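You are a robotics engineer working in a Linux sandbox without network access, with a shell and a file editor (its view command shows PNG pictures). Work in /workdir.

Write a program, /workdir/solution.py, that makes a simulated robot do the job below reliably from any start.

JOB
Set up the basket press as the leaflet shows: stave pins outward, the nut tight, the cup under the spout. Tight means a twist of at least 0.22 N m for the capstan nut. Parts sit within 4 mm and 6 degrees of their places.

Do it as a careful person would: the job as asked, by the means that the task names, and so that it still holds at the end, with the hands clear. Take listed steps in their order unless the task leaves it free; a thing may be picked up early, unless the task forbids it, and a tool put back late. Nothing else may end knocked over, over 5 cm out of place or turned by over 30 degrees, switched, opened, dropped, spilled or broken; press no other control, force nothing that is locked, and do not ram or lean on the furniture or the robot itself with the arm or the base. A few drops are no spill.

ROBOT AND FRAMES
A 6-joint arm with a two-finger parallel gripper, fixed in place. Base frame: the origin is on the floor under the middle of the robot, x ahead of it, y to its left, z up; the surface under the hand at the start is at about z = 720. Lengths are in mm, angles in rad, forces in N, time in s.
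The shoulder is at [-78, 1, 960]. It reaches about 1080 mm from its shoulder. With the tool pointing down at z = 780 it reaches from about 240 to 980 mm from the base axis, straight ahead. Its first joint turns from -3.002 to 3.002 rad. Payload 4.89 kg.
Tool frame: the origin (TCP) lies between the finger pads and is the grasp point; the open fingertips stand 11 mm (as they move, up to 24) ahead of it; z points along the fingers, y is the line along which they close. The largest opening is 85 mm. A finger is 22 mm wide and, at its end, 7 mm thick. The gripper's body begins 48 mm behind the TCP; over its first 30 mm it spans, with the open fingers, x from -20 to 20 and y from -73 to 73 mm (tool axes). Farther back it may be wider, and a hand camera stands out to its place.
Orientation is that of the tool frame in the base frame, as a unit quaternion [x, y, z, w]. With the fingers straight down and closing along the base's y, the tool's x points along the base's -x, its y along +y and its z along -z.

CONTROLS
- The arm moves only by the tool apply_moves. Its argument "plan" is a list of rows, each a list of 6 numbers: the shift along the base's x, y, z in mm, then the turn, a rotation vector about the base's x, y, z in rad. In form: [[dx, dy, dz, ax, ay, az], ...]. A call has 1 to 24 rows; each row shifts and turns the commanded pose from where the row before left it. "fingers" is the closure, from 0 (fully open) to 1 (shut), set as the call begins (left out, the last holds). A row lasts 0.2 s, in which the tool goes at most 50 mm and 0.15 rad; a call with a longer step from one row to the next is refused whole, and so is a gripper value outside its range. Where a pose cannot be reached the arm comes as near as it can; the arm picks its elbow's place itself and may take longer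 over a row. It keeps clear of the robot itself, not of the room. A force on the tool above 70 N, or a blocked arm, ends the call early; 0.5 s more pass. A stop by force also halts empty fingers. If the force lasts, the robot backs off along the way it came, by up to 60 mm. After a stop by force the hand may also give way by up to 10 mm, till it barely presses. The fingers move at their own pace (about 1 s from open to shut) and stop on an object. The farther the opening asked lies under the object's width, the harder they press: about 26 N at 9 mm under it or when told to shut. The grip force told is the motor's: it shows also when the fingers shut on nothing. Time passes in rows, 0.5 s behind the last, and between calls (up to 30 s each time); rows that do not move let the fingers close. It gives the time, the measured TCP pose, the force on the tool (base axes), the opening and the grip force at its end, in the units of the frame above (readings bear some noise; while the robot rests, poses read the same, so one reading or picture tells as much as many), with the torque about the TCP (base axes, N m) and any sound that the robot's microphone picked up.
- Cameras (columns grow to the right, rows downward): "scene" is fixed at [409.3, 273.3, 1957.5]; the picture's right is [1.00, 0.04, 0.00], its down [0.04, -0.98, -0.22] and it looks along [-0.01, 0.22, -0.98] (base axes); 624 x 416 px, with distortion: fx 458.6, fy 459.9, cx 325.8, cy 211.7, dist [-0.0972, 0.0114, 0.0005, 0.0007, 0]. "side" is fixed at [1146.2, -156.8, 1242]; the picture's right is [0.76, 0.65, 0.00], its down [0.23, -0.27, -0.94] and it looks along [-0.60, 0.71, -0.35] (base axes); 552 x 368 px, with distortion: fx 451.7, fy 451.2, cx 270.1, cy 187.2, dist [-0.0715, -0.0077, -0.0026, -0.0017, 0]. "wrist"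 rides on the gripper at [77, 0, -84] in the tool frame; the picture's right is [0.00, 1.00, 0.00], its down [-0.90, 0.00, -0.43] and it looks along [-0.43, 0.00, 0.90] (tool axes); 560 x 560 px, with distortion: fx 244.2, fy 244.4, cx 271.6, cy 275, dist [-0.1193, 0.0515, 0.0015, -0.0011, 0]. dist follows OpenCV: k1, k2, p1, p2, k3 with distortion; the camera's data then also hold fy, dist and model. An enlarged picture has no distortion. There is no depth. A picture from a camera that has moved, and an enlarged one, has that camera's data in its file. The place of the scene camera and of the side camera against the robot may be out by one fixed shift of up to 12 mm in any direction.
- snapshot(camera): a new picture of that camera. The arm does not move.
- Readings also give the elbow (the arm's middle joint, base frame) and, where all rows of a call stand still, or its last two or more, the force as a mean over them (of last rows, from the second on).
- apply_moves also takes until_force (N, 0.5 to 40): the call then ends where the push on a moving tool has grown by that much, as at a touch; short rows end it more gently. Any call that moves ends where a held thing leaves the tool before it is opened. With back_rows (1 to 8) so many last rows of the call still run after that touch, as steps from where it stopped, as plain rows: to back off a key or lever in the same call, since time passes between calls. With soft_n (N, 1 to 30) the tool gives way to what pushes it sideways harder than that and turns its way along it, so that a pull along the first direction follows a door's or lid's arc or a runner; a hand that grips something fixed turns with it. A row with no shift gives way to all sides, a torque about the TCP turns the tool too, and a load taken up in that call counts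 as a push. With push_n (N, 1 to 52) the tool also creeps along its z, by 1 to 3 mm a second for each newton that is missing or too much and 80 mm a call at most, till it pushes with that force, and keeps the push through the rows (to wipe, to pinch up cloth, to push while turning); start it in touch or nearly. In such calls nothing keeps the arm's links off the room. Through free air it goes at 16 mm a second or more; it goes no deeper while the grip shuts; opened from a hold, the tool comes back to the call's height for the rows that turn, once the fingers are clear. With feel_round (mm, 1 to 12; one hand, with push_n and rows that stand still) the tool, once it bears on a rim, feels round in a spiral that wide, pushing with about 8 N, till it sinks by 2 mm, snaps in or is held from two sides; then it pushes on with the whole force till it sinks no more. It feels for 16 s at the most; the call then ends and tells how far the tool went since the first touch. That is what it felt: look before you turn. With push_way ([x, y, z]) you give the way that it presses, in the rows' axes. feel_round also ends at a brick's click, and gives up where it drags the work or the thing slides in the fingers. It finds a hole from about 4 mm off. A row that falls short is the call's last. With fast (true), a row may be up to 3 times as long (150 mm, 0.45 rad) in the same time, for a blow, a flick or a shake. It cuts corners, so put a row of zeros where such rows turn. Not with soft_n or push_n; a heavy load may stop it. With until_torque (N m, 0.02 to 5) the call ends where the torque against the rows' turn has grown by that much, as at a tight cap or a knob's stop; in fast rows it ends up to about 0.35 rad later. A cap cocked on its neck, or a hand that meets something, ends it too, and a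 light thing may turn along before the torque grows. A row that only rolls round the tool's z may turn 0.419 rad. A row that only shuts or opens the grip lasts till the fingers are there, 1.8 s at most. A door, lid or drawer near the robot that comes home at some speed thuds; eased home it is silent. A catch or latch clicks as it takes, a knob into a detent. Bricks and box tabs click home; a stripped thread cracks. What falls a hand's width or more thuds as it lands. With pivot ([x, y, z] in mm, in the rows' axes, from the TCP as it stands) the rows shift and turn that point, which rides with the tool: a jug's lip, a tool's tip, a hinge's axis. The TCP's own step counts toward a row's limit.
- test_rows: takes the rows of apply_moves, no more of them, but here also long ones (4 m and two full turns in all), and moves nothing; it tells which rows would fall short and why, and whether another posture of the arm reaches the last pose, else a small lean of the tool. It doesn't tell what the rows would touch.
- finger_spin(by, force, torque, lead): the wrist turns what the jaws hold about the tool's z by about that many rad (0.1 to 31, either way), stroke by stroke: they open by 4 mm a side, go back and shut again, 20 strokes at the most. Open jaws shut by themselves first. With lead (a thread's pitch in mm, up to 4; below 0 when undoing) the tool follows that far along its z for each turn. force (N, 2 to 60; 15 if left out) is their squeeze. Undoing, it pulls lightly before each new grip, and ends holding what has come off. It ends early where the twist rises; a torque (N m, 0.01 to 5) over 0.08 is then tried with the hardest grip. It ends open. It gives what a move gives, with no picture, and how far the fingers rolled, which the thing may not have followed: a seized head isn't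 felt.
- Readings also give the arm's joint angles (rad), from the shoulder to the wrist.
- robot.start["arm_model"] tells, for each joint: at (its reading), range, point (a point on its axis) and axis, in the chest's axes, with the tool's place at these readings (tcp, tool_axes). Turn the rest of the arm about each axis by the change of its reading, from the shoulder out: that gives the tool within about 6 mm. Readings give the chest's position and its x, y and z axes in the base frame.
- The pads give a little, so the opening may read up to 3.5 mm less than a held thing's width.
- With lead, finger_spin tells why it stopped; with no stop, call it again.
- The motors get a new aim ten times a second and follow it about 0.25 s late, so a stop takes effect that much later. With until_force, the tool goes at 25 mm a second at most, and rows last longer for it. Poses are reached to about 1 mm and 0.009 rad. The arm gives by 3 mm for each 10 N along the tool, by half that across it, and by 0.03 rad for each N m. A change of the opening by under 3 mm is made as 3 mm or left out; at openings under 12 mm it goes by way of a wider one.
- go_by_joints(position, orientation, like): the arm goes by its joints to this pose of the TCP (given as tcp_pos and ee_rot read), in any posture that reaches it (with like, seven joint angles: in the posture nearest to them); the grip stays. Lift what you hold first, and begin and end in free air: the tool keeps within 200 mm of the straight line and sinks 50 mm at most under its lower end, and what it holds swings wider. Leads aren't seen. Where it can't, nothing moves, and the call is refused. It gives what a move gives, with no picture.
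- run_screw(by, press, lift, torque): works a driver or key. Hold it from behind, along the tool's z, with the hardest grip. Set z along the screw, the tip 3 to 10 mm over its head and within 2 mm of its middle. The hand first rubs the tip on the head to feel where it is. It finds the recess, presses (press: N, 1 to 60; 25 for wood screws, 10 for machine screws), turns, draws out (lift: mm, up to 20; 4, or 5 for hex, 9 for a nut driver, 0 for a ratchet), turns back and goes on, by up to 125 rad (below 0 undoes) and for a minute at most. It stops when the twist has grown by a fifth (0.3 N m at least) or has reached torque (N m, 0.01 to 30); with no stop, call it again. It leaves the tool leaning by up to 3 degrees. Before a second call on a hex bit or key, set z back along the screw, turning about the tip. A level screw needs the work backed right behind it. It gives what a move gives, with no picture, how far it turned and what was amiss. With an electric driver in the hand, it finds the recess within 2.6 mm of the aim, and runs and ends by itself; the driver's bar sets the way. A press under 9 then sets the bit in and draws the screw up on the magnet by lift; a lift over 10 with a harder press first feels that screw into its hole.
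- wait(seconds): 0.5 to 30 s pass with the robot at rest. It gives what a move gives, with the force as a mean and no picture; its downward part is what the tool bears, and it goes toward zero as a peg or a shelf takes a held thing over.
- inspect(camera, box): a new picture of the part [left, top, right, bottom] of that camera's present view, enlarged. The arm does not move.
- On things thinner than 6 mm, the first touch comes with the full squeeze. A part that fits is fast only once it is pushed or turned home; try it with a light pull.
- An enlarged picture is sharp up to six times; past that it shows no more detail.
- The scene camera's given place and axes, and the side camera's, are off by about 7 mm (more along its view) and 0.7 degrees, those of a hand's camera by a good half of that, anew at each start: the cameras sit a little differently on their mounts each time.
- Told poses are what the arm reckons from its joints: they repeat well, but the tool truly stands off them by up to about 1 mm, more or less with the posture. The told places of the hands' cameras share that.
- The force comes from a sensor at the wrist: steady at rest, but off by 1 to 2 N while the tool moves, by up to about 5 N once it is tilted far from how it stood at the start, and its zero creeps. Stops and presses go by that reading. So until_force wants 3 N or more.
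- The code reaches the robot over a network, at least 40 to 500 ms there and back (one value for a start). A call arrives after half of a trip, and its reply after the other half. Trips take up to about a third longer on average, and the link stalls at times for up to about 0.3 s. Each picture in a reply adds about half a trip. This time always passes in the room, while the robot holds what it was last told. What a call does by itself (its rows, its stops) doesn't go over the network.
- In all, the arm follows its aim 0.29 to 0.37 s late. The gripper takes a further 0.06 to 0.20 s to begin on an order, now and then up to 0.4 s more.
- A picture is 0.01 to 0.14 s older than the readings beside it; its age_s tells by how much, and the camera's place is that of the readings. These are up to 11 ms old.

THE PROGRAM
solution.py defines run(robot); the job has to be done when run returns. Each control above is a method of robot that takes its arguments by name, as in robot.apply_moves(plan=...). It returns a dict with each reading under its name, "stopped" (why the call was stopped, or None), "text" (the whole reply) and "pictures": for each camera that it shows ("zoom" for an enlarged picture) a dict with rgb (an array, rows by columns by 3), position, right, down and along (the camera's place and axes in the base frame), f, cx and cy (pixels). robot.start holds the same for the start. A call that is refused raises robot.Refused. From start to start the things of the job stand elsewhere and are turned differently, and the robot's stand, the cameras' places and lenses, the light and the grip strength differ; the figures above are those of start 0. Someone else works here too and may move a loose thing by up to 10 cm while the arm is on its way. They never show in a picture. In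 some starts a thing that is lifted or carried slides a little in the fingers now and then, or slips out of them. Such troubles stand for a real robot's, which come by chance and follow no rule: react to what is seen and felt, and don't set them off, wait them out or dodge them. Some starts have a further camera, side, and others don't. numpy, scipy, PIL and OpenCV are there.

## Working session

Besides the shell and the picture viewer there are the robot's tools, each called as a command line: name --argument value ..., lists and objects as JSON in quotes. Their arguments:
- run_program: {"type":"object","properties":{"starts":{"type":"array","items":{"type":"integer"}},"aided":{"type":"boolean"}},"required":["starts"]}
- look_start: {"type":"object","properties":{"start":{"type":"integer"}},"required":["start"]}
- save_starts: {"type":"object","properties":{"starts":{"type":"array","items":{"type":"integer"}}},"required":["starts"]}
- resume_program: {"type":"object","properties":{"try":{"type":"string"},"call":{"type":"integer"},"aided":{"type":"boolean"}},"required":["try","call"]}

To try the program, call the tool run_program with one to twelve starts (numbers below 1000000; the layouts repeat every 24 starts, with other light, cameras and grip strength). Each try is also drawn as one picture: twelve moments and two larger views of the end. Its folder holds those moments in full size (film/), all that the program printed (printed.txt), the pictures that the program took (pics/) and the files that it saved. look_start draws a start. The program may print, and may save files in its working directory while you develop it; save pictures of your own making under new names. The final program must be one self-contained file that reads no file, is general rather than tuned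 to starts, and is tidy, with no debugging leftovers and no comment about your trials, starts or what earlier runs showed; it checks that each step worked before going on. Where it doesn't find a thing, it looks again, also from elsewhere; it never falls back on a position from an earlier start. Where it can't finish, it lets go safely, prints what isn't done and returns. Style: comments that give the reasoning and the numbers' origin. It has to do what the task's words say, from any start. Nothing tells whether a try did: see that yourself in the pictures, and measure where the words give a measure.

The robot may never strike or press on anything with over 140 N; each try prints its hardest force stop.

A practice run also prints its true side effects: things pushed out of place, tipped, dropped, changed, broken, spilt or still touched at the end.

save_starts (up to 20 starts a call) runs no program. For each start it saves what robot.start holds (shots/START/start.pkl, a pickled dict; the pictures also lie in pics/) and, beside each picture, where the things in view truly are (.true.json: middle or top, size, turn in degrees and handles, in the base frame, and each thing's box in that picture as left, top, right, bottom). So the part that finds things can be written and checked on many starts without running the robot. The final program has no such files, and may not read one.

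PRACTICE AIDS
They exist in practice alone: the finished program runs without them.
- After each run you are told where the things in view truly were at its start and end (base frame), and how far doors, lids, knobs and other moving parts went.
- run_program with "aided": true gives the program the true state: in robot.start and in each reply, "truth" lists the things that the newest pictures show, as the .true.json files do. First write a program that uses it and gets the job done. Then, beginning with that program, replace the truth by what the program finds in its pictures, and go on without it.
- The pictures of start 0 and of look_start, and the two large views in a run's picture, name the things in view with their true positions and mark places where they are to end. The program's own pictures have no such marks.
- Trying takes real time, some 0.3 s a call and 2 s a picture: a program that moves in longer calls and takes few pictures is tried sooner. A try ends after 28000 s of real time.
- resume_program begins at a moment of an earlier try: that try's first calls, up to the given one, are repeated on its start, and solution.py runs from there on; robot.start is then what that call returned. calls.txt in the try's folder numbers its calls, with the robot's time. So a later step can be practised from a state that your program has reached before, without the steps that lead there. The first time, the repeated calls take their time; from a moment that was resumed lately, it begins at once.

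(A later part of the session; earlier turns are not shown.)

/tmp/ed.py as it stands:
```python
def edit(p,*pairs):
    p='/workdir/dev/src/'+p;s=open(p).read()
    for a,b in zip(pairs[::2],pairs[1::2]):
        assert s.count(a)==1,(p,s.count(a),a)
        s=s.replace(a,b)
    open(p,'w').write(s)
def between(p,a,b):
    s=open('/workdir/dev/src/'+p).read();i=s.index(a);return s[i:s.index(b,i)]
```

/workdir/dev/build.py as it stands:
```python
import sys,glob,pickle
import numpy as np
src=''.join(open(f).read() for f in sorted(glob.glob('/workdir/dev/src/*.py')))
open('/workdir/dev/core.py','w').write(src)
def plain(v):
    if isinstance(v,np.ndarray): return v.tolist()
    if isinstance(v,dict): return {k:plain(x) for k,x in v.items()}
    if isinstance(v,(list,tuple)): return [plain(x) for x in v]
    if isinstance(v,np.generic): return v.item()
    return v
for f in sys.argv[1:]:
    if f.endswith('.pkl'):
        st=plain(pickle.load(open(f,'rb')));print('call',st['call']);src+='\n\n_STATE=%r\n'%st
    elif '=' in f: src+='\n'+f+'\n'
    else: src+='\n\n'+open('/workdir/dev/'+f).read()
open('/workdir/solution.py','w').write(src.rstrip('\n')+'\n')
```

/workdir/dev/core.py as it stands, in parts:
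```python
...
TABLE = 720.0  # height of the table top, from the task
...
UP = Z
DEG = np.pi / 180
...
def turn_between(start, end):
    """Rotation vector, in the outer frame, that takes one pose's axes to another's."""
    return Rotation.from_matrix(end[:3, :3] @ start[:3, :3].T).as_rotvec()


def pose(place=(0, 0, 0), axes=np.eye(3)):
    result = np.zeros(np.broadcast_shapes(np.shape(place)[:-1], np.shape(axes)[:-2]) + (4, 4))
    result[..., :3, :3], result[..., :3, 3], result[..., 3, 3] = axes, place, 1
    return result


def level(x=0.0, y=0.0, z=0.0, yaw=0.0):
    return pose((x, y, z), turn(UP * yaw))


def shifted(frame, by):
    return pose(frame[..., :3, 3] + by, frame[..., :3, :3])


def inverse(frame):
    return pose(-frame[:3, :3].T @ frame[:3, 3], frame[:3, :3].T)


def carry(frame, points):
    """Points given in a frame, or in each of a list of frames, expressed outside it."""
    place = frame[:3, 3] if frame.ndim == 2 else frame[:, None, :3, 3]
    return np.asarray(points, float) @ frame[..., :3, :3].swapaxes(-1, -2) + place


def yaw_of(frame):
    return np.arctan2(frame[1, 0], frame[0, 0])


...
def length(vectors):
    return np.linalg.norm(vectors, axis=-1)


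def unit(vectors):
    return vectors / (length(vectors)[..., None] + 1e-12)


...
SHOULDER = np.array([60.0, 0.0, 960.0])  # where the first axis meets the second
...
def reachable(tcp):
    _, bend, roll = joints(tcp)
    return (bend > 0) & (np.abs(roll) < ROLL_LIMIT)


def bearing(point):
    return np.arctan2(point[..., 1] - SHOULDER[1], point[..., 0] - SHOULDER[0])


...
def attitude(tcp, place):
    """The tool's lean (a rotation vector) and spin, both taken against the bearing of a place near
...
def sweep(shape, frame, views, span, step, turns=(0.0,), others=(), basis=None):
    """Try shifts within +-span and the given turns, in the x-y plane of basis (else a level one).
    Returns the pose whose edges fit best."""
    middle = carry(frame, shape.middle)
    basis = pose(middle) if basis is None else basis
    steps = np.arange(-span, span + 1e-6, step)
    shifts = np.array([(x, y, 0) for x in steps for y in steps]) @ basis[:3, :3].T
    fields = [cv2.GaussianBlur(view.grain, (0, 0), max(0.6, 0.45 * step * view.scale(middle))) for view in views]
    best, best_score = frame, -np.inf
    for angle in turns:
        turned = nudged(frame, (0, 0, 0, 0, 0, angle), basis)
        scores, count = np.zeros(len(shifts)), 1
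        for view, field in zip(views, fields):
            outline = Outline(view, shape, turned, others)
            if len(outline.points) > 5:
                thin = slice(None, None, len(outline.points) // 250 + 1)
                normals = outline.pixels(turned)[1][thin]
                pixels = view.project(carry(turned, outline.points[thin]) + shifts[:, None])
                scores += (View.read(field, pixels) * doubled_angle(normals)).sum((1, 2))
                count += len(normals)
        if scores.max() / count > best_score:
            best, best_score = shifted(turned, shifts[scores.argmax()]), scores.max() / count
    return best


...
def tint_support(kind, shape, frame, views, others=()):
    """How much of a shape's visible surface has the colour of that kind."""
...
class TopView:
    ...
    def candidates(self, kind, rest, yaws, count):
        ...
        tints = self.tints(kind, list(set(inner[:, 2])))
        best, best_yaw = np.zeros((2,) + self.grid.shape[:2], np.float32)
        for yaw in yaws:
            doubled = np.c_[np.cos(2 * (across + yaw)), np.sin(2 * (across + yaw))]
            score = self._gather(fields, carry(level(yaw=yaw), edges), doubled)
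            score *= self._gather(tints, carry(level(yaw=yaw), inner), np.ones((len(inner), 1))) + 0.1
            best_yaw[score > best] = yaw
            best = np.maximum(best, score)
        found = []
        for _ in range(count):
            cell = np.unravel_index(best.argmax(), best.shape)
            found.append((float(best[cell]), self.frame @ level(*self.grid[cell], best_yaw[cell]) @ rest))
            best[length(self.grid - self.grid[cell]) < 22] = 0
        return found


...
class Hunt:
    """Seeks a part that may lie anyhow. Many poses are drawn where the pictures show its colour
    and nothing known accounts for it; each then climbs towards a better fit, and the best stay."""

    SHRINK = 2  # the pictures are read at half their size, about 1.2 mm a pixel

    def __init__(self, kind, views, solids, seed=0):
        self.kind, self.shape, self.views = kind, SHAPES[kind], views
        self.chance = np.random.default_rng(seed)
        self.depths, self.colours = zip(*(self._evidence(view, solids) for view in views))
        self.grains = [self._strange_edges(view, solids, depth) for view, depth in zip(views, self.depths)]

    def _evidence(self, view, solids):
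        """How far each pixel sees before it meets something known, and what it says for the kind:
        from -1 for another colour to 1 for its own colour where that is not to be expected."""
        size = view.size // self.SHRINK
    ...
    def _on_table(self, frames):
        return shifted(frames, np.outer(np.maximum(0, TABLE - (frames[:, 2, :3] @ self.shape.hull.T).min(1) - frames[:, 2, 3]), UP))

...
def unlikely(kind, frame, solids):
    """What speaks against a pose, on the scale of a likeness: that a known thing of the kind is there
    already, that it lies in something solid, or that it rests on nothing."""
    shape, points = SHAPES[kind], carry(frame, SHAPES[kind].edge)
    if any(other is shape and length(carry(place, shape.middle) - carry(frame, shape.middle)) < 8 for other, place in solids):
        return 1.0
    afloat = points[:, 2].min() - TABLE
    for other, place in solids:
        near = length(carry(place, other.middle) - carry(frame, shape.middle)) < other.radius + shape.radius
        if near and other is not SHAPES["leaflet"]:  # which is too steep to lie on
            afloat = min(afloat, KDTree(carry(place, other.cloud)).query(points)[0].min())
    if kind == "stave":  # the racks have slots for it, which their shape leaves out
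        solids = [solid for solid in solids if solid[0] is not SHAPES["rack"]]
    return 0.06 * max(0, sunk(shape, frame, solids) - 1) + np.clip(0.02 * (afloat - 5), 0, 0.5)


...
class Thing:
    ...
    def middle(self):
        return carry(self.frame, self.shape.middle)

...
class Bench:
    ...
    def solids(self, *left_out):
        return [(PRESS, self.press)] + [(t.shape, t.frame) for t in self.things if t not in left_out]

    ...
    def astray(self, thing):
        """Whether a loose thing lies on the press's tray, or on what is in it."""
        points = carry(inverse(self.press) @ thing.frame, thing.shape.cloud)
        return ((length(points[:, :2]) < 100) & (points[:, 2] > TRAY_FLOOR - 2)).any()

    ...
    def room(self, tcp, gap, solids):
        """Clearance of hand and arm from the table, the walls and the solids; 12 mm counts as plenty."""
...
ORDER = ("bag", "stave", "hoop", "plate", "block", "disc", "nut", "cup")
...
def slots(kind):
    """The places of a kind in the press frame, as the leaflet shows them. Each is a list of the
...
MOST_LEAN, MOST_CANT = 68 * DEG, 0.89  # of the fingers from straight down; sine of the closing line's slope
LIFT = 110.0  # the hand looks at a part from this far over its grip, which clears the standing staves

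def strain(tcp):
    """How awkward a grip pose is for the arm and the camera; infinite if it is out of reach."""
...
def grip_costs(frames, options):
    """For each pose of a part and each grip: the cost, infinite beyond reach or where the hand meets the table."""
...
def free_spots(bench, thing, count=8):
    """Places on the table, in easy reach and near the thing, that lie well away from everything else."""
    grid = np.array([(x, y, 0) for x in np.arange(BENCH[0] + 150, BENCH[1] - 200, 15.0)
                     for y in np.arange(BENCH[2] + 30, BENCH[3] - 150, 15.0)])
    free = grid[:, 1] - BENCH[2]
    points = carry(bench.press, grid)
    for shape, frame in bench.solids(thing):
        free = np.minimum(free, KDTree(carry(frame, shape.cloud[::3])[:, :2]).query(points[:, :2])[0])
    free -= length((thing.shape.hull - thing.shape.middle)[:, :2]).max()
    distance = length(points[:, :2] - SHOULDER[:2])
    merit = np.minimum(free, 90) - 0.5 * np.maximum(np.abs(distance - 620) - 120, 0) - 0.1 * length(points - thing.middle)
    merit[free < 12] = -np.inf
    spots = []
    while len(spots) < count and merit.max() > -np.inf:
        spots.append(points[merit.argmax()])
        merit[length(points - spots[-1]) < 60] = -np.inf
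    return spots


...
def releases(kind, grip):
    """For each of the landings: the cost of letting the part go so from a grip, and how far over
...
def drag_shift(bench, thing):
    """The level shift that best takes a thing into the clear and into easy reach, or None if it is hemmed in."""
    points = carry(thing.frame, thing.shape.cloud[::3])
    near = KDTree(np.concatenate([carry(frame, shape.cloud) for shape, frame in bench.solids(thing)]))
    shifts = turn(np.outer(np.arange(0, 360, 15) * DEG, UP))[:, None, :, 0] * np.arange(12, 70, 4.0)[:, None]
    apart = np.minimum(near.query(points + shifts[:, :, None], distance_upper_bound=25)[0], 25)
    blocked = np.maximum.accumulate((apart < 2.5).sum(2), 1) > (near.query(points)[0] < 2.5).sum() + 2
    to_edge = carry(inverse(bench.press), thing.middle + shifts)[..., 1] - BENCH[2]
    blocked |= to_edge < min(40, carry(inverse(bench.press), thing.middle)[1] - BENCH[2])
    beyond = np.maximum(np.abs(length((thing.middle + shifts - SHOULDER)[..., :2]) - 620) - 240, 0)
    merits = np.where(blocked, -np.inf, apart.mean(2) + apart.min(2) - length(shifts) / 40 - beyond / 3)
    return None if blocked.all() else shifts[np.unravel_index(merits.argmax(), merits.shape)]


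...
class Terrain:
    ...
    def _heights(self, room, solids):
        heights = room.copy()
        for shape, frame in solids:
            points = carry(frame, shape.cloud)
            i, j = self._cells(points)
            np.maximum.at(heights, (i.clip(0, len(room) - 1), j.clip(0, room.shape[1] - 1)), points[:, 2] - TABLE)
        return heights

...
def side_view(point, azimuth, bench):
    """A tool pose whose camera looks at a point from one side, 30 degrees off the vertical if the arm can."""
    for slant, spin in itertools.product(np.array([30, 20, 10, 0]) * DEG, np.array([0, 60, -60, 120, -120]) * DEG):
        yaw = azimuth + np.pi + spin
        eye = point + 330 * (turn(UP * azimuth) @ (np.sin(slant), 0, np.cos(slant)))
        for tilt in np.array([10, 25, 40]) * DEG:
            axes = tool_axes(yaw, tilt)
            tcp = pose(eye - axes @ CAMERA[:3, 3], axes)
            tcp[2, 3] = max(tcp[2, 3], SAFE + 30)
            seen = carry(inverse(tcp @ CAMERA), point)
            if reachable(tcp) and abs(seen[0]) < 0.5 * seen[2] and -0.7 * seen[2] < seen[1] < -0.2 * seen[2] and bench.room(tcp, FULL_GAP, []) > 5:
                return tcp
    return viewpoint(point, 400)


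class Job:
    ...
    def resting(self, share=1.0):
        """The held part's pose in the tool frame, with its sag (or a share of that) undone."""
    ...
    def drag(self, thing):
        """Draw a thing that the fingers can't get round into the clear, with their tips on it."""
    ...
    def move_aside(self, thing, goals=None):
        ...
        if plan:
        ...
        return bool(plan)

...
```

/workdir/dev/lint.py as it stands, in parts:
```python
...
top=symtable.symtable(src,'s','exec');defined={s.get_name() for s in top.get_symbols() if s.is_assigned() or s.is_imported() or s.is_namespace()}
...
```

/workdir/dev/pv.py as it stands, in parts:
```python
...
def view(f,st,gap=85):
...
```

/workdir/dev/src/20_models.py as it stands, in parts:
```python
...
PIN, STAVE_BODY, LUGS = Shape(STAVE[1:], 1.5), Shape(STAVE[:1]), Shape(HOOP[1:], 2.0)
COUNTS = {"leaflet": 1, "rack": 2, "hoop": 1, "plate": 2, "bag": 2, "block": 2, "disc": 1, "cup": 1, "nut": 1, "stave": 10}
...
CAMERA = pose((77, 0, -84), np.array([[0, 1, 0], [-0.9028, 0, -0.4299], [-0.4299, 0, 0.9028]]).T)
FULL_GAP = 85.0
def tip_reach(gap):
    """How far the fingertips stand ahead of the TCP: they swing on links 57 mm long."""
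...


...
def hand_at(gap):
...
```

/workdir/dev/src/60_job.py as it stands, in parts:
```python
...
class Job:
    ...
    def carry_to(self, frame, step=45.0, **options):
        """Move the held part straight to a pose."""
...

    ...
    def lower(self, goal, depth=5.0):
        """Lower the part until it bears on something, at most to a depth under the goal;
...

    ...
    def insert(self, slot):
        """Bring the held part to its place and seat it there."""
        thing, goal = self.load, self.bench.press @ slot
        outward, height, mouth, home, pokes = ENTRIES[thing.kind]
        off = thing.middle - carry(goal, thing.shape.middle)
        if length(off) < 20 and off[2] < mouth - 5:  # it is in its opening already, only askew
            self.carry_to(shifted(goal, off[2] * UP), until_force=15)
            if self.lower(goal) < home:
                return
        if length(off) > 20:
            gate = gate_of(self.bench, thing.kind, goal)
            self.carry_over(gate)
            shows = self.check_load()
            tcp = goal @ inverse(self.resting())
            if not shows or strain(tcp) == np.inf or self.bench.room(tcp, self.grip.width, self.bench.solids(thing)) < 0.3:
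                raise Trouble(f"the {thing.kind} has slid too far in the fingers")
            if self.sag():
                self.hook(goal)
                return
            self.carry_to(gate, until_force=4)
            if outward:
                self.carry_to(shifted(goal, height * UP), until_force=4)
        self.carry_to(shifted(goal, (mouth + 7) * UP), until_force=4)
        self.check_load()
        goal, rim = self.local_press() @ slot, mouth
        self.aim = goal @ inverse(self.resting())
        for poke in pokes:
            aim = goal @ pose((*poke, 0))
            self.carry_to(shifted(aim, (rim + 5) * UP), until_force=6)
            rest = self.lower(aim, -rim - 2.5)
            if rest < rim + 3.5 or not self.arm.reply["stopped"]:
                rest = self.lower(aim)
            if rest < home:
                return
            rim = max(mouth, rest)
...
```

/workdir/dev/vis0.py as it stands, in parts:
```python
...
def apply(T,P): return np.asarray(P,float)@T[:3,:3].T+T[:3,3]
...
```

```bash
cd /workdir/dev; cat > /tmp/e.py <<'EOF'
import sys; sys.path.insert(0,'/tmp')
from ed import *
edit('60_job.py','''        if length(off) < 20 and off[2] < mouth - 5:  # it is in its opening already, only askew
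            self.carry_to(shifted(goal, off[2] * UP), until_force=15)
            if self.lower(goal) < home:
                return
        if length(off) > 20:
''','''        if length(off) > 20 or length(turn_between(thing.frame, goal)) > 10 * DEG:
''','''                self.carry_to(shifted(goal, height * UP), until_force=4)
        self.carry_to(shifted(goal, (mouth + 7)''','''                self.carry_to(shifted(goal, height * UP), until_force=4)
        elif off[2] < mouth - 5:  # it is in its opening already, only askew
            self.carry_to(shifted(goal, off[2] * UP), until_force=15)
            if self.lower(goal) < home:
                return
        self.carry_to(shifted(goal, (mouth + 7)''')
EOF
python3 /tmp/e.py; awk 'length>120{print FILENAME":"FNR": "$0}' src/*.py | cut -c5-
```

```text
20_models.py:53: COUNTS = {"leaflet": 1, "rack": 2, "hoop": 1, "plate": 2, "bag": 2, "block": 2, "disc": 1, "cup": 1, "nut": 1, "stave": 10}
20_models.py:58:          "disc": [Z], "nut": [Y, -Y, Z], "cup": [Z, *(side * way - 0.088 * Z for way in ROUND[::2] for side in (-1, 1))]}
20_models.py:94:             (14, [(half + 8, tip - 37), (half + 29, tip - 41), (half + 33, tip - 47), elbow, elbow - (4, 11), (30, -92)]),
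30_arm.py:107:     first, last = (np.r_[bearing(p[:3, 3]), length(p[:2, 3] - SHOULDER[:2]), max(p[2, 3], height), attitude(p, p[:3, 3])]
45_find.py:112:     return (edges + tint_support("pin", PIN, frame, views, screen) - 0.25) * count / (count + 30)  # wood scores under 0.25
47_hunt.py:20:         clouds = [carry(frame, shape.cloud) for shape, frame in solids] + [carry(view.tcp, hand_at(round(view.gap)).skin)]
47_hunt.py:49:         return [np.dstack([depth, cv2.GaussianBlur(colour, (0, 0), blur / 2), blur ** 0.7 * cv2.GaussianBlur(grain, (0, 0), blur)])
47_hunt.py:81:         return shifted(frames, np.outer(np.maximum(0, TABLE - (frames[:, 2, :3] @ self.shape.hull.T).min(1) - frames[:, 2, 3]), UP))
47_hunt.py:104:         for keep, stride, blur, count in ((1500, 9, 4, 24), (500, 6, 3, 32), (200, 4, 2.2, 40), (80, 2.5, 1.5, 60), (30, 1.5, 1, 90)):
47_hunt.py:110:                 jumps = self.chance.normal(0, stride / 2, (2, tries, len(frames), 3)) * (np.arange(tries) > 0)[:, None, None]
47_hunt.py:112:                 tried = self._on_table(pose(carry(frames, [middle])[:, 0] + jumps[1] - axes @ middle, axes).reshape(-1, 4, 4))
47_hunt.py:151:     if any(other is shape and length(carry(place, shape.middle) - carry(frame, shape.middle)) < 8 for other, place in solids):
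50_plan.py:36:         return [slot for alike in slots(kind) if not any(np.allclose(a, b) for a in alike for b in taken) for slot in alike]
50_plan.py:88:     "stave": [((0, 0, 85), Y, 10, 0, True), *[((0, 0, z), X, 34, abs(z - 60) / 20, False) for z in (82, 65, 49, 30, 14)],
50_plan.py:97:     "nut": [((0, 0, 21), Y, 32, 0, True), ((0, 0, 10), Y, 32, 1, False), *[((0, y, 13.5), Z, 27, 1, False) for y in (-8, 0, 8)],
50_plan.py:116:         padded = (np.abs(x) < 11) & (np.abs(z + 19 - tip_reach(self.width)) < 19) & (np.abs(np.abs(y) - self.width / 2) < 3)
50_plan.py:199:     apart = [np.hypot(length(tcp[:3, 3] - old[:3, 3]) / 15, length(turn_between(tcp, old)) / 0.4) for old in bench.failures]
50_plan.py:292:     merit = np.minimum(free, 90) - 0.5 * np.maximum(np.abs(distance - 620) - 120, 0) - 0.1 * length(points - thing.middle)
50_plan.py:308:     ways = np.r_[unit(rests), Rotation.from_euler("yz", np.c_[np.arccos(1 - (steps + 0.5) / 400), 2.39996 * steps]).apply(Z)]
50_plan.py:328:     sound = (leans < MOST_LEAN - 2 * DEG) & (np.abs(down[:, 1]) < MOST_CANT) & (rises < (0.01 if kind == "stave" else 20))
50_plan.py:329:     return np.where(sound, costs + (leans / (25 * DEG)) ** 2 + 3 * np.maximum(0, -down[:, 0]) + 2 * np.sqrt(rises), np.inf), rises
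50_plan.py:349:         totals = np.array([cost + (cost < np.inf and releases(kind, grip)[0].min()) for cost, grip in zip(costs, options)])
50_plan.py:357:             choices.append((grip, frames, cost + later[k] + grip_costs(frames, [grip])[:, 0] / 2 + np.arange(len(frames)) / 40))
50_plan.py:432:         sure = self._heights(room, bench.solids(load, *bench.loose(), *[t for t in bench.things if t.kind not in ORDER]))
50_plan.py:503:         way = np.c_[np.interp(marks * along[-1], along, way[:, 0]), np.interp(marks * along[-1], along, way[:, 1]), 0 * marks + TABLE]
50_plan.py:506:         heights = np.maximum(carry(tcps, [middle])[:, 0, 2], np.where(marks == 0, ends[0, 2], 0) + np.where(marks == 1, ends[1, 2], 0))
60_job.py:6: TILES = [(x, y, 0) for y, way in ((-150, 1), (30, -1), (210, 1)) for x in np.arange(-540, 540, 175)[::way]]  # of the bench
60_job.py:34:             if reachable(tcp) and abs(seen[0]) < 0.5 * seen[2] and -0.7 * seen[2] < seen[1] < -0.2 * seen[2] and bench.room(tcp, FULL_GAP, []) > 5:
60_job.py:110:         for spin, ahead, side, height in ((2.3, 70, -60, 410), (0.8, 130, 60, 390), (-0.8, 0, -60, 420), (-2.3, 70, 60, 400)):
60_job.py:161:                 found.append(fit(kind, frame, top.views, self.bench.solids(), 3.0, np.array([-0.5, 0, 0.5]) * step * DEG))
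60_job.py:433:             return pose(carry(goal, edge) + beyond * outward + over * UP - axes @ carry(self.resting(share), edge), axes)
60_job.py:456:             if not shows or strain(tcp) == np.inf or self.bench.room(tcp, self.grip.width, self.bench.solids(thing)) < 0.3:
60_job.py:488:         thing.frame = level(*thing.frame[:3, 3], yaw_of(thing.frame)) if thing.kind == "nut" else self.bench.press @ slot
60_job.py:504:             frame = sweep(nut.shape, level(*seat[:2, 3], nut.frame[2, 3]), [view], 0, 1, np.arange(0, 180, 3) * DEG, others)
60_job.py:572:         fallen = sorted((t for t in bench.loose() if bench.astray(t) or t.kind == kind and not t.standing), key=lambda t: -t.middle[2])
60_job.py:576:             if self.move_aside(thing, goals if thing.kind == kind else None) or bench.astray(thing) and self.drag(thing):
60_job.py:584:         ways = [functools.partial(self.drag, things[0])] + [functools.partial(self.move_aside, t) for t in neighbours[:2]]
60_job.py:670:         return [f"place the {kind}" + "s" * (COUNTS[kind] > 1) for kind in kinds] + ["tighten the nut"] * (not self.tight)
```

```bash
cd /workdir/dev; cat > /tmp/e.py <<'EOF'
import sys; sys.path.insert(0,'/tmp')
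from ed import *
edit('20_models.py',
'''"block": 2, "disc": 1, "cup": 1, "nut": 1, "stave": 10}''','''"block": 2, "disc": 1, "cup": 1, "nut": 1,
          "stave": 10}''',
'''"nut": [Y, -Y, Z], "cup": [Z, *(side''','''"nut": [Y, -Y, Z],
         "cup": [Z, *(side''',
'''(half + 33, tip - 47), elbow, elbow - (4, 11), (30, -92)]),''','''(half + 33, tip - 47),
                  elbow, elbow - (4, 11), (30, -92)]),''')
edit('30_arm.py','''    first, last = (np.r_[bearing(p[:3, 3]), length(p[:2, 3] - SHOULDER[:2]), max(p[2, 3], height), attitude(p, p[:3, 3])]
                   for p in (start, end))''','''    first, last = (np.r_[bearing(p[:3, 3]), length(p[:2, 3] - SHOULDER[:2]), max(p[2, 3], height),
                         attitude(p, p[:3, 3])] for p in (start, end))''')
edit('45_find.py','''    return (edges + tint_support("pin", PIN, frame, views, screen) - 0.25) * count / (count + 30)  # wood scores under 0.25''',
'''    score = edges + tint_support("pin", PIN, frame, views, screen)
    return (score - 0.25) * count / (count + 30)  # bare wood scores under 0.25''')
edit('47_hunt.py','''        clouds = [carry(frame, shape.cloud) for shape, frame in solids] + [carry(view.tcp, hand_at(round(view.gap)).skin)]
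        for points in clouds:''','''        clouds = [carry(frame, shape.cloud) for shape, frame in solids]
        for points in [*clouds, carry(view.tcp, hand_at(round(view.gap)).skin)]:''',
'''        return [np.dstack([depth, cv2.GaussianBlur(colour, (0, 0), blur / 2), blur ** 0.7 * cv2.GaussianBlur(grain, (0, 0), blur)])''',
'''        return [np.dstack([depth, cv2.GaussianBlur(colour, (0, 0), blur / 2),
                           blur ** 0.7 * cv2.GaussianBlur(grain, (0, 0), blur)])''',
'''        return shifted(frames, np.outer(np.maximum(0, TABLE - (frames[:, 2, :3] @ self.shape.hull.T).min(1) - frames[:, 2, 3]), UP))''',
'''        lowest = (frames[:, 2, :3] @ self.shape.hull.T).min(1) + frames[:, 2, 3]
        return shifted(frames, np.outer(np.maximum(0, TABLE - lowest), UP))''',
'''        for keep, stride, blur, count in ((1500, 9, 4, 24), (500, 6, 3, 32), (200, 4, 2.2, 40), (80, 2.5, 1.5, 60), (30, 1.5, 1, 90)):''',
'''        for keep, stride, blur, count in self.ROUNDS:''',
'''about 1.2 mm a pixel
''','''about 1.2 mm a pixel
    # From coarse to fine: poses kept, their stride (mm), the pictures' blur (pixels), points that judge a pose.
    ROUNDS = ((1500, 9, 4, 24), (500, 6, 3, 32), (200, 4, 2.2, 40), (80, 2.5, 1.5, 60), (30, 1.5, 1, 90))
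''',
'''                jumps = self.chance.normal(0, stride / 2, (2, tries, len(frames), 3)) * (np.arange(tries) > 0)[:, None, None]
''','''                jumps = self.chance.normal(0, stride / 2, (2, tries, len(frames), 3))
                jumps[:, 0] = 0  # the first try is the pose as it is
''',
'''                tried = self._on_table(pose(carry(frames, [middle])[:, 0] + jumps[1] - axes @ middle, axes).reshape(-1, 4, 4))
''','''                places = carry(frames, [middle])[:, 0] + jumps[1] - axes @ middle
                tried = self._on_table(pose(places, axes).reshape(-1, 4, 4))
''',
'''    if any(other is shape and length(carry(place, shape.middle) - carry(frame, shape.middle)) < 8 for other, place in solids):
''','''    middle = carry(frame, shape.middle)
    if any(other is shape and length(carry(place, shape.middle) - middle) < 8 for other, place in solids):
''','''        near = length(carry(place, other.middle) - carry(frame, shape.middle)) < other.radius + shape.radius
        if near and''','''        near = length(carry(place, other.middle) - middle) < other.radius + shape.radius
        if near and''')
edit('50_plan.py','''        return [slot for alike in slots(kind) if not any(np.allclose(a, b) for a in alike for b in taken) for slot in alike]''',
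'''        free = [alike for alike in slots(kind) if not any(np.allclose(a, b) for a in alike for b in taken)]
        return [slot for alike in free for slot in alike]''',
'''Y, 10, 0, True), *[((0, 0, z), X, 34''','''Y, 10, 0, True),
              *[((0, 0, z), X, 34''',
'''Y, 32, 1, False), *[((0, y, 13.5)''','''Y, 32, 1, False),
            *[((0, y, 13.5)''',
'''        padded = (np.abs(x) < 11) & (np.abs(z + 19 - tip_reach(self.width)) < 19) & (np.abs(np.abs(y) - self.width / 2) < 3)
''','''        padded = (np.abs(x) < 11) & (np.abs(z + 19 - tip_reach(self.width)) < 19)
        padded &= np.abs(np.abs(y) - self.width / 2) < 3
''',
'''    apart = [np.hypot(length(tcp[:3, 3] - old[:3, 3]) / 15, length(turn_between(tcp, old)) / 0.4) for old in bench.failures]''',
'''    apart = [np.hypot(length(tcp[:3, 3] - old[:3, 3]) / 15, length(turn_between(tcp, old)) / 0.4)
             for old in bench.failures]''',
'''    distance = length(points[:, :2] - SHOULDER[:2])
    merit = np.minimum(free, 90) - 0.5 * np.maximum(np.abs(distance - 620) - 120, 0) - 0.1 * length(points - thing.middle)
''','''    beyond = np.maximum(np.abs(length(points[:, :2] - SHOULDER[:2]) - EASY_REACH) - 120, 0)
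    merit = np.minimum(free, 90) - 0.5 * beyond - 0.1 * length(points - thing.middle)
''',
'''[..., :2]) - 620) - 240, 0)''','''[..., :2]) - EASY_REACH) - 240, 0)''',
'''LIFT = 110.0 ''','''EASY_REACH = 620.0  # from the first axis: the middle of the range in which the fingers can point straight down
LIFT = 110.0 ''',
'''    ways = np.r_[unit(rests), Rotation.from_euler("yz", np.c_[np.arccos(1 - (steps + 0.5) / 400), 2.39996 * steps]).apply(Z)]
    ends = ways
''','''    spiral = Rotation.from_euler("yz", np.c_[np.arccos(1 - (steps + 0.5) / 400), 2.39996 * steps]).apply(Z)
    ways = ends = np.r_[unit(rests), spiral]
''',
'''    sound = (leans < MOST_LEAN - 2 * DEG) & (np.abs(down[:, 1]) < MOST_CANT) & (rises < (0.01 if kind == "stave" else 20))
    return np.where(sound, costs + (leans / (25 * DEG)) ** 2 + 3 * np.maximum(0, -down[:, 0]) + 2 * np.sqrt(rises), np.inf), rises
''','''    sound = (leans < MOST_LEAN - 2 * DEG) & (np.abs(down[:, 1]) < MOST_CANT)
    sound &= rises < (0.01 if kind == "stave" else 20)
    costs = costs + (leans / (25 * DEG)) ** 2 + 3 * np.maximum(0, -down[:, 0]) + 2 * np.sqrt(rises)
    return np.where(sound, costs, np.inf), rises
''',
'''releases(kind, grip)[0].min()) for cost, grip in zip(costs, options)])''','''releases(kind, grip)[0].min())
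                           for cost, grip in zip(costs, options)])''',
'''            choices.append((grip, frames, cost + later[k] + grip_costs(frames, [grip])[:, 0] / 2 + np.arange(len(frames)) / 40))
''','''            ranks = np.arange(len(frames)) / 40  # the best spots come first
            choices.append((grip, frames, cost + later[k] + grip_costs(frames, [grip])[:, 0] / 2 + ranks))
''',
'''        sure = self._heights(room, bench.solids(load, *bench.loose(), *[t for t in bench.things if t.kind not in ORDER]))
        loose = self._heights(room, [(t.shape, t.frame) for t in bench.things if t is not load and t.slot is None])
''','''        about = [t for t in bench.things if t is not load and t.slot is None]
        sure = self._heights(room, bench.solids(load, *about))
        loose = self._heights(room, [(t.shape, t.frame) for t in about])
''',
'''        way = np.c_[np.interp(marks * along[-1], along, way[:, 0]), np.interp(marks * along[-1], along, way[:, 1]), 0 * marks + TABLE]
''','''        way = np.transpose([np.interp(marks * along[-1], along, way[:, k]) for k in (0, 1)] + [0 * marks + TABLE])
''',
'''        heights = np.maximum(carry(tcps, [middle])[:, 0, 2], np.where(marks == 0, ends[0, 2], 0) + np.where(marks == 1, ends[1, 2], 0))
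''','''        heights = carry(tcps, [middle])[:, 0, 2]
        heights[[0, -1]] = np.maximum(heights[[0, -1]], ends[:, 2])
''')
edit('60_job.py','''TILES = [(x, y, 0) for y, way in ((-150, 1), (30, -1), (210, 1)) for x in np.arange(-540, 540, 175)[::way]]  # of the bench
''','''# The points of the bench that a survey looks at, to and fro.
TILES = [(x, y, 0) for y, way in ((-150, 1), (30, -1), (210, 1)) for x in np.arange(-540, 540, 175)[::way]]
''',
'''            seen = carry(inverse(tcp @ CAMERA), point)
            if reachable(tcp) and abs(seen[0]) < 0.5 * seen[2] and -0.7 * seen[2] < seen[1] < -0.2 * seen[2] and bench.room(tcp, FULL_GAP, []) > 5:
''','''            x, y, z = carry(inverse(tcp @ CAMERA), point)
            if reachable(tcp) and abs(x) < 0.5 * z and -0.7 * z < y < -0.2 * z and bench.room(tcp, FULL_GAP, []) > 5:
''',
'''        for spin, ahead, side, height in ((2.3, 70, -60, 410), (0.8, 130, 60, 390), (-0.8, 0, -60, 420), (-2.3, 70, 60, 400)):
''','''        stances = ((2.3, 70, -60, 410), (0.8, 130, 60, 390), (-0.8, 0, -60, 420), (-2.3, 70, 60, 400))
        for spin, ahead, side, height in stances:
''',
'''        found = []
        for _, frame in top.candidates''','''        found, turns = [], np.array([-0.5, 0, 0.5]) * step * DEG
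        for _, frame in top.candidates''',
'''3.0, np.array([-0.5, 0, 0.5]) * step * DEG))''','''3.0, turns))''',
'''            return pose(carry(goal, edge) + beyond * outward + over * UP - axes @ carry(self.resting(share), edge), axes)
''','''            place = carry(goal, edge) + beyond * outward + over * UP
            return pose(place - axes @ carry(self.resting(share), edge), axes)
''',
'''            if not shows or strain(tcp) == np.inf or self.bench.room(tcp, self.grip.width, self.bench.solids(thing)) < 0.3:
''','''            room = self.bench.room(tcp, self.grip.width, self.bench.solids(thing))
            if not shows or strain(tcp) == np.inf or room < 0.3:
''',
'''        thing.frame = level(*thing.frame[:3, 3], yaw_of(thing.frame)) if thing.kind == "nut" else self.bench.press @ slot
''','''        on_thread = level(*thing.frame[:3, 3], yaw_of(thing.frame))
        thing.frame = on_thread if thing.kind == "nut" else self.bench.press @ slot
''',
'''            frame = sweep(nut.shape, level(*seat[:2, 3], nut.frame[2, 3]), [view], 0, 1, np.arange(0, 180, 3) * DEG, others)
''','''            frame = level(*seat[:2, 3], nut.frame[2, 3])
            frame = sweep(nut.shape, frame, [view], 0, 1, np.arange(0, 180, 3) * DEG, others)
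''',
'''        fallen = sorted((t for t in bench.loose() if bench.astray(t) or t.kind == kind and not t.standing), key=lambda t: -t.middle[2])
        for thing in fallen:
''','''        fallen = [t for t in bench.loose() if bench.astray(t) or t.kind == kind and not t.standing]
        for thing in sorted(fallen, key=lambda t: -t.middle[2]):
''',
'''            if self.move_aside(thing, goals if thing.kind == kind else None) or bench.astray(thing) and self.drag(thing):
                return
''','''            if self.move_aside(thing, goals if thing.kind == kind else None):
                return
            if bench.astray(thing) and self.drag(thing):
                return
''',
'''        ways = [functools.partial(self.drag, things[0])] + [functools.partial(self.move_aside, t) for t in neighbours[:2]]
''','''        ways = [functools.partial(self.drag, things[0])]
        ways += [functools.partial(self.move_aside, t) for t in neighbours[:2]]
''',
'''        return [f"place the {kind}" + "s" * (COUNTS[kind] > 1) for kind in kinds] + ["tighten the nut"] * (not self.tight)
''','''        steps = [f"place the {kind}" + "s" * (COUNTS[kind] > 1) for kind in kinds]
        return steps + ["tighten the nut"] * (not self.tight)
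''')
EOF
python3 /tmp/e.py; awk 'length>120{print FILENAME":"FNR": "$0}' src/*.py | cut -c5-; python3 build.py;  python3 lint.py core.py | grep -v "unused local"; export OMP_NUM_THREADS=1; (time python3 t21.py 0 3 7) 2>&1 | tail -12 | cut -c1-200; (time python3 t20.py 0 1) 2>&1 | tail -30 | cut -c1-200
```

```text
unused globals ['ALONG_X', 'NUT_ARM']
no attr self.__dict__ 533
unused methods []
long lines []
0 ['stave aside(r854 tilt0 w34 1s)'] 42s
3 ['stave aside(r537 tilt0 w10 1s)'] 32s
7 ['stave aside(r921 tilt7 w34 1s)', 'stave aside(r1045 tilt45 w34 1s)'] 35s

real	1m49.793s
user	1m48.567s
sys	0m0.728s
bag 520 upright 90 max tilt to upright 50 com [ 0.02 27.6  24.24]
   [-0. -1. -0.] ['15->64 cant 61 tilt 29->0 w51 rise 0'] 1s
stave 761 upright 1 max tilt to upright 0 com [-0.2   0.08 49.27]
   [-0. -1. -0.] ['30->60 cant 0 tilt 0->0 w34 rise 0'] 1s
   [1. 0. 0.] ['30->60 cant 0 tilt 0->0 w10 rise 0'] 3s
   [-1. -0. -0.] ['52->38 cant 0 tilt 0->0 w10 rise 0'] 1s
   [ 0.   1.  -0.1] ['39->45 cant 0 tilt 0->0 w34 rise 0'] 1s
   [0. 0. 1.] ['38->22 cant -1 tilt 120->84 w34 rise 0', '39->45 cant 0 tilt 0->0 w34 rise 0'] 1s
hoop 602 upright 65 max tilt to upright 36 com [ 0.1  -0.04  9.04]
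plate 516 upright 184 max tilt to upright 66 com [ 0.23 28.62 10.42]
   [-0. -1. -0.] ['0->52 cant -52 tilt 38->0 w28 rise 0'] 1s
   [0. 0. 1.] ['45->65 cant 10 tilt 70->0 w50 rise 0'] 1s
block 559 upright 110 max tilt to upright 62 com [ 0.06 -0.08 15.04]
   [0. 1. 0.] ['0->62 cant -59 tilt 31->0 w30 rise 0'] 1s
   [-0. -1. -0.] ['8->59 cant 56 tilt 34->0 w30 rise 0'] 0s
   [1. 0. 0.] ['60->30 cant 0 tilt 0->0 w26 rise 0'] 10s
disc 601 upright 261 max tilt to upright 69 com [-0.08  0.03  6.53]
   [0. 0. 1.] ['60->51 cant -2 tilt 69->0 w60 rise 0'] 1s
nut 583 upright 157 max tilt to upright 75 com [-0.01  0.02 14.68]
   [0. 1. 0.] ['15->50 cant -50 tilt 40->0 w27 rise 0'] 1s
   [-0. -1. -0.] ['8->52 cant 52 tilt 38->0 w27 rise 0'] 1s
   [0. 0. 1.] ['60->48 cant -1 tilt 72->0 w32 rise 0'] 0s
cup 600 upright 102 max tilt to upright 42 com [-0.05 -0.01 18.88]
   [0. 0. 1.] ['52->43 cant 0 tilt 85->85 w52 rise 0', '42->45 cant 0 tilt 0->0 w54 rise 0'] 3s
   [-1.  -0.  -0.1] ['17->28 cant -5 tilt 41->0 w54 rise 0'] 1s

real	0m27.887s
user	0m27.702s
sys	0m0.134s
```

```bash
cd /workdir/dev; python3 build.py hooks.py e6.py; cp -r src src_036
```

```text
(no output)
```

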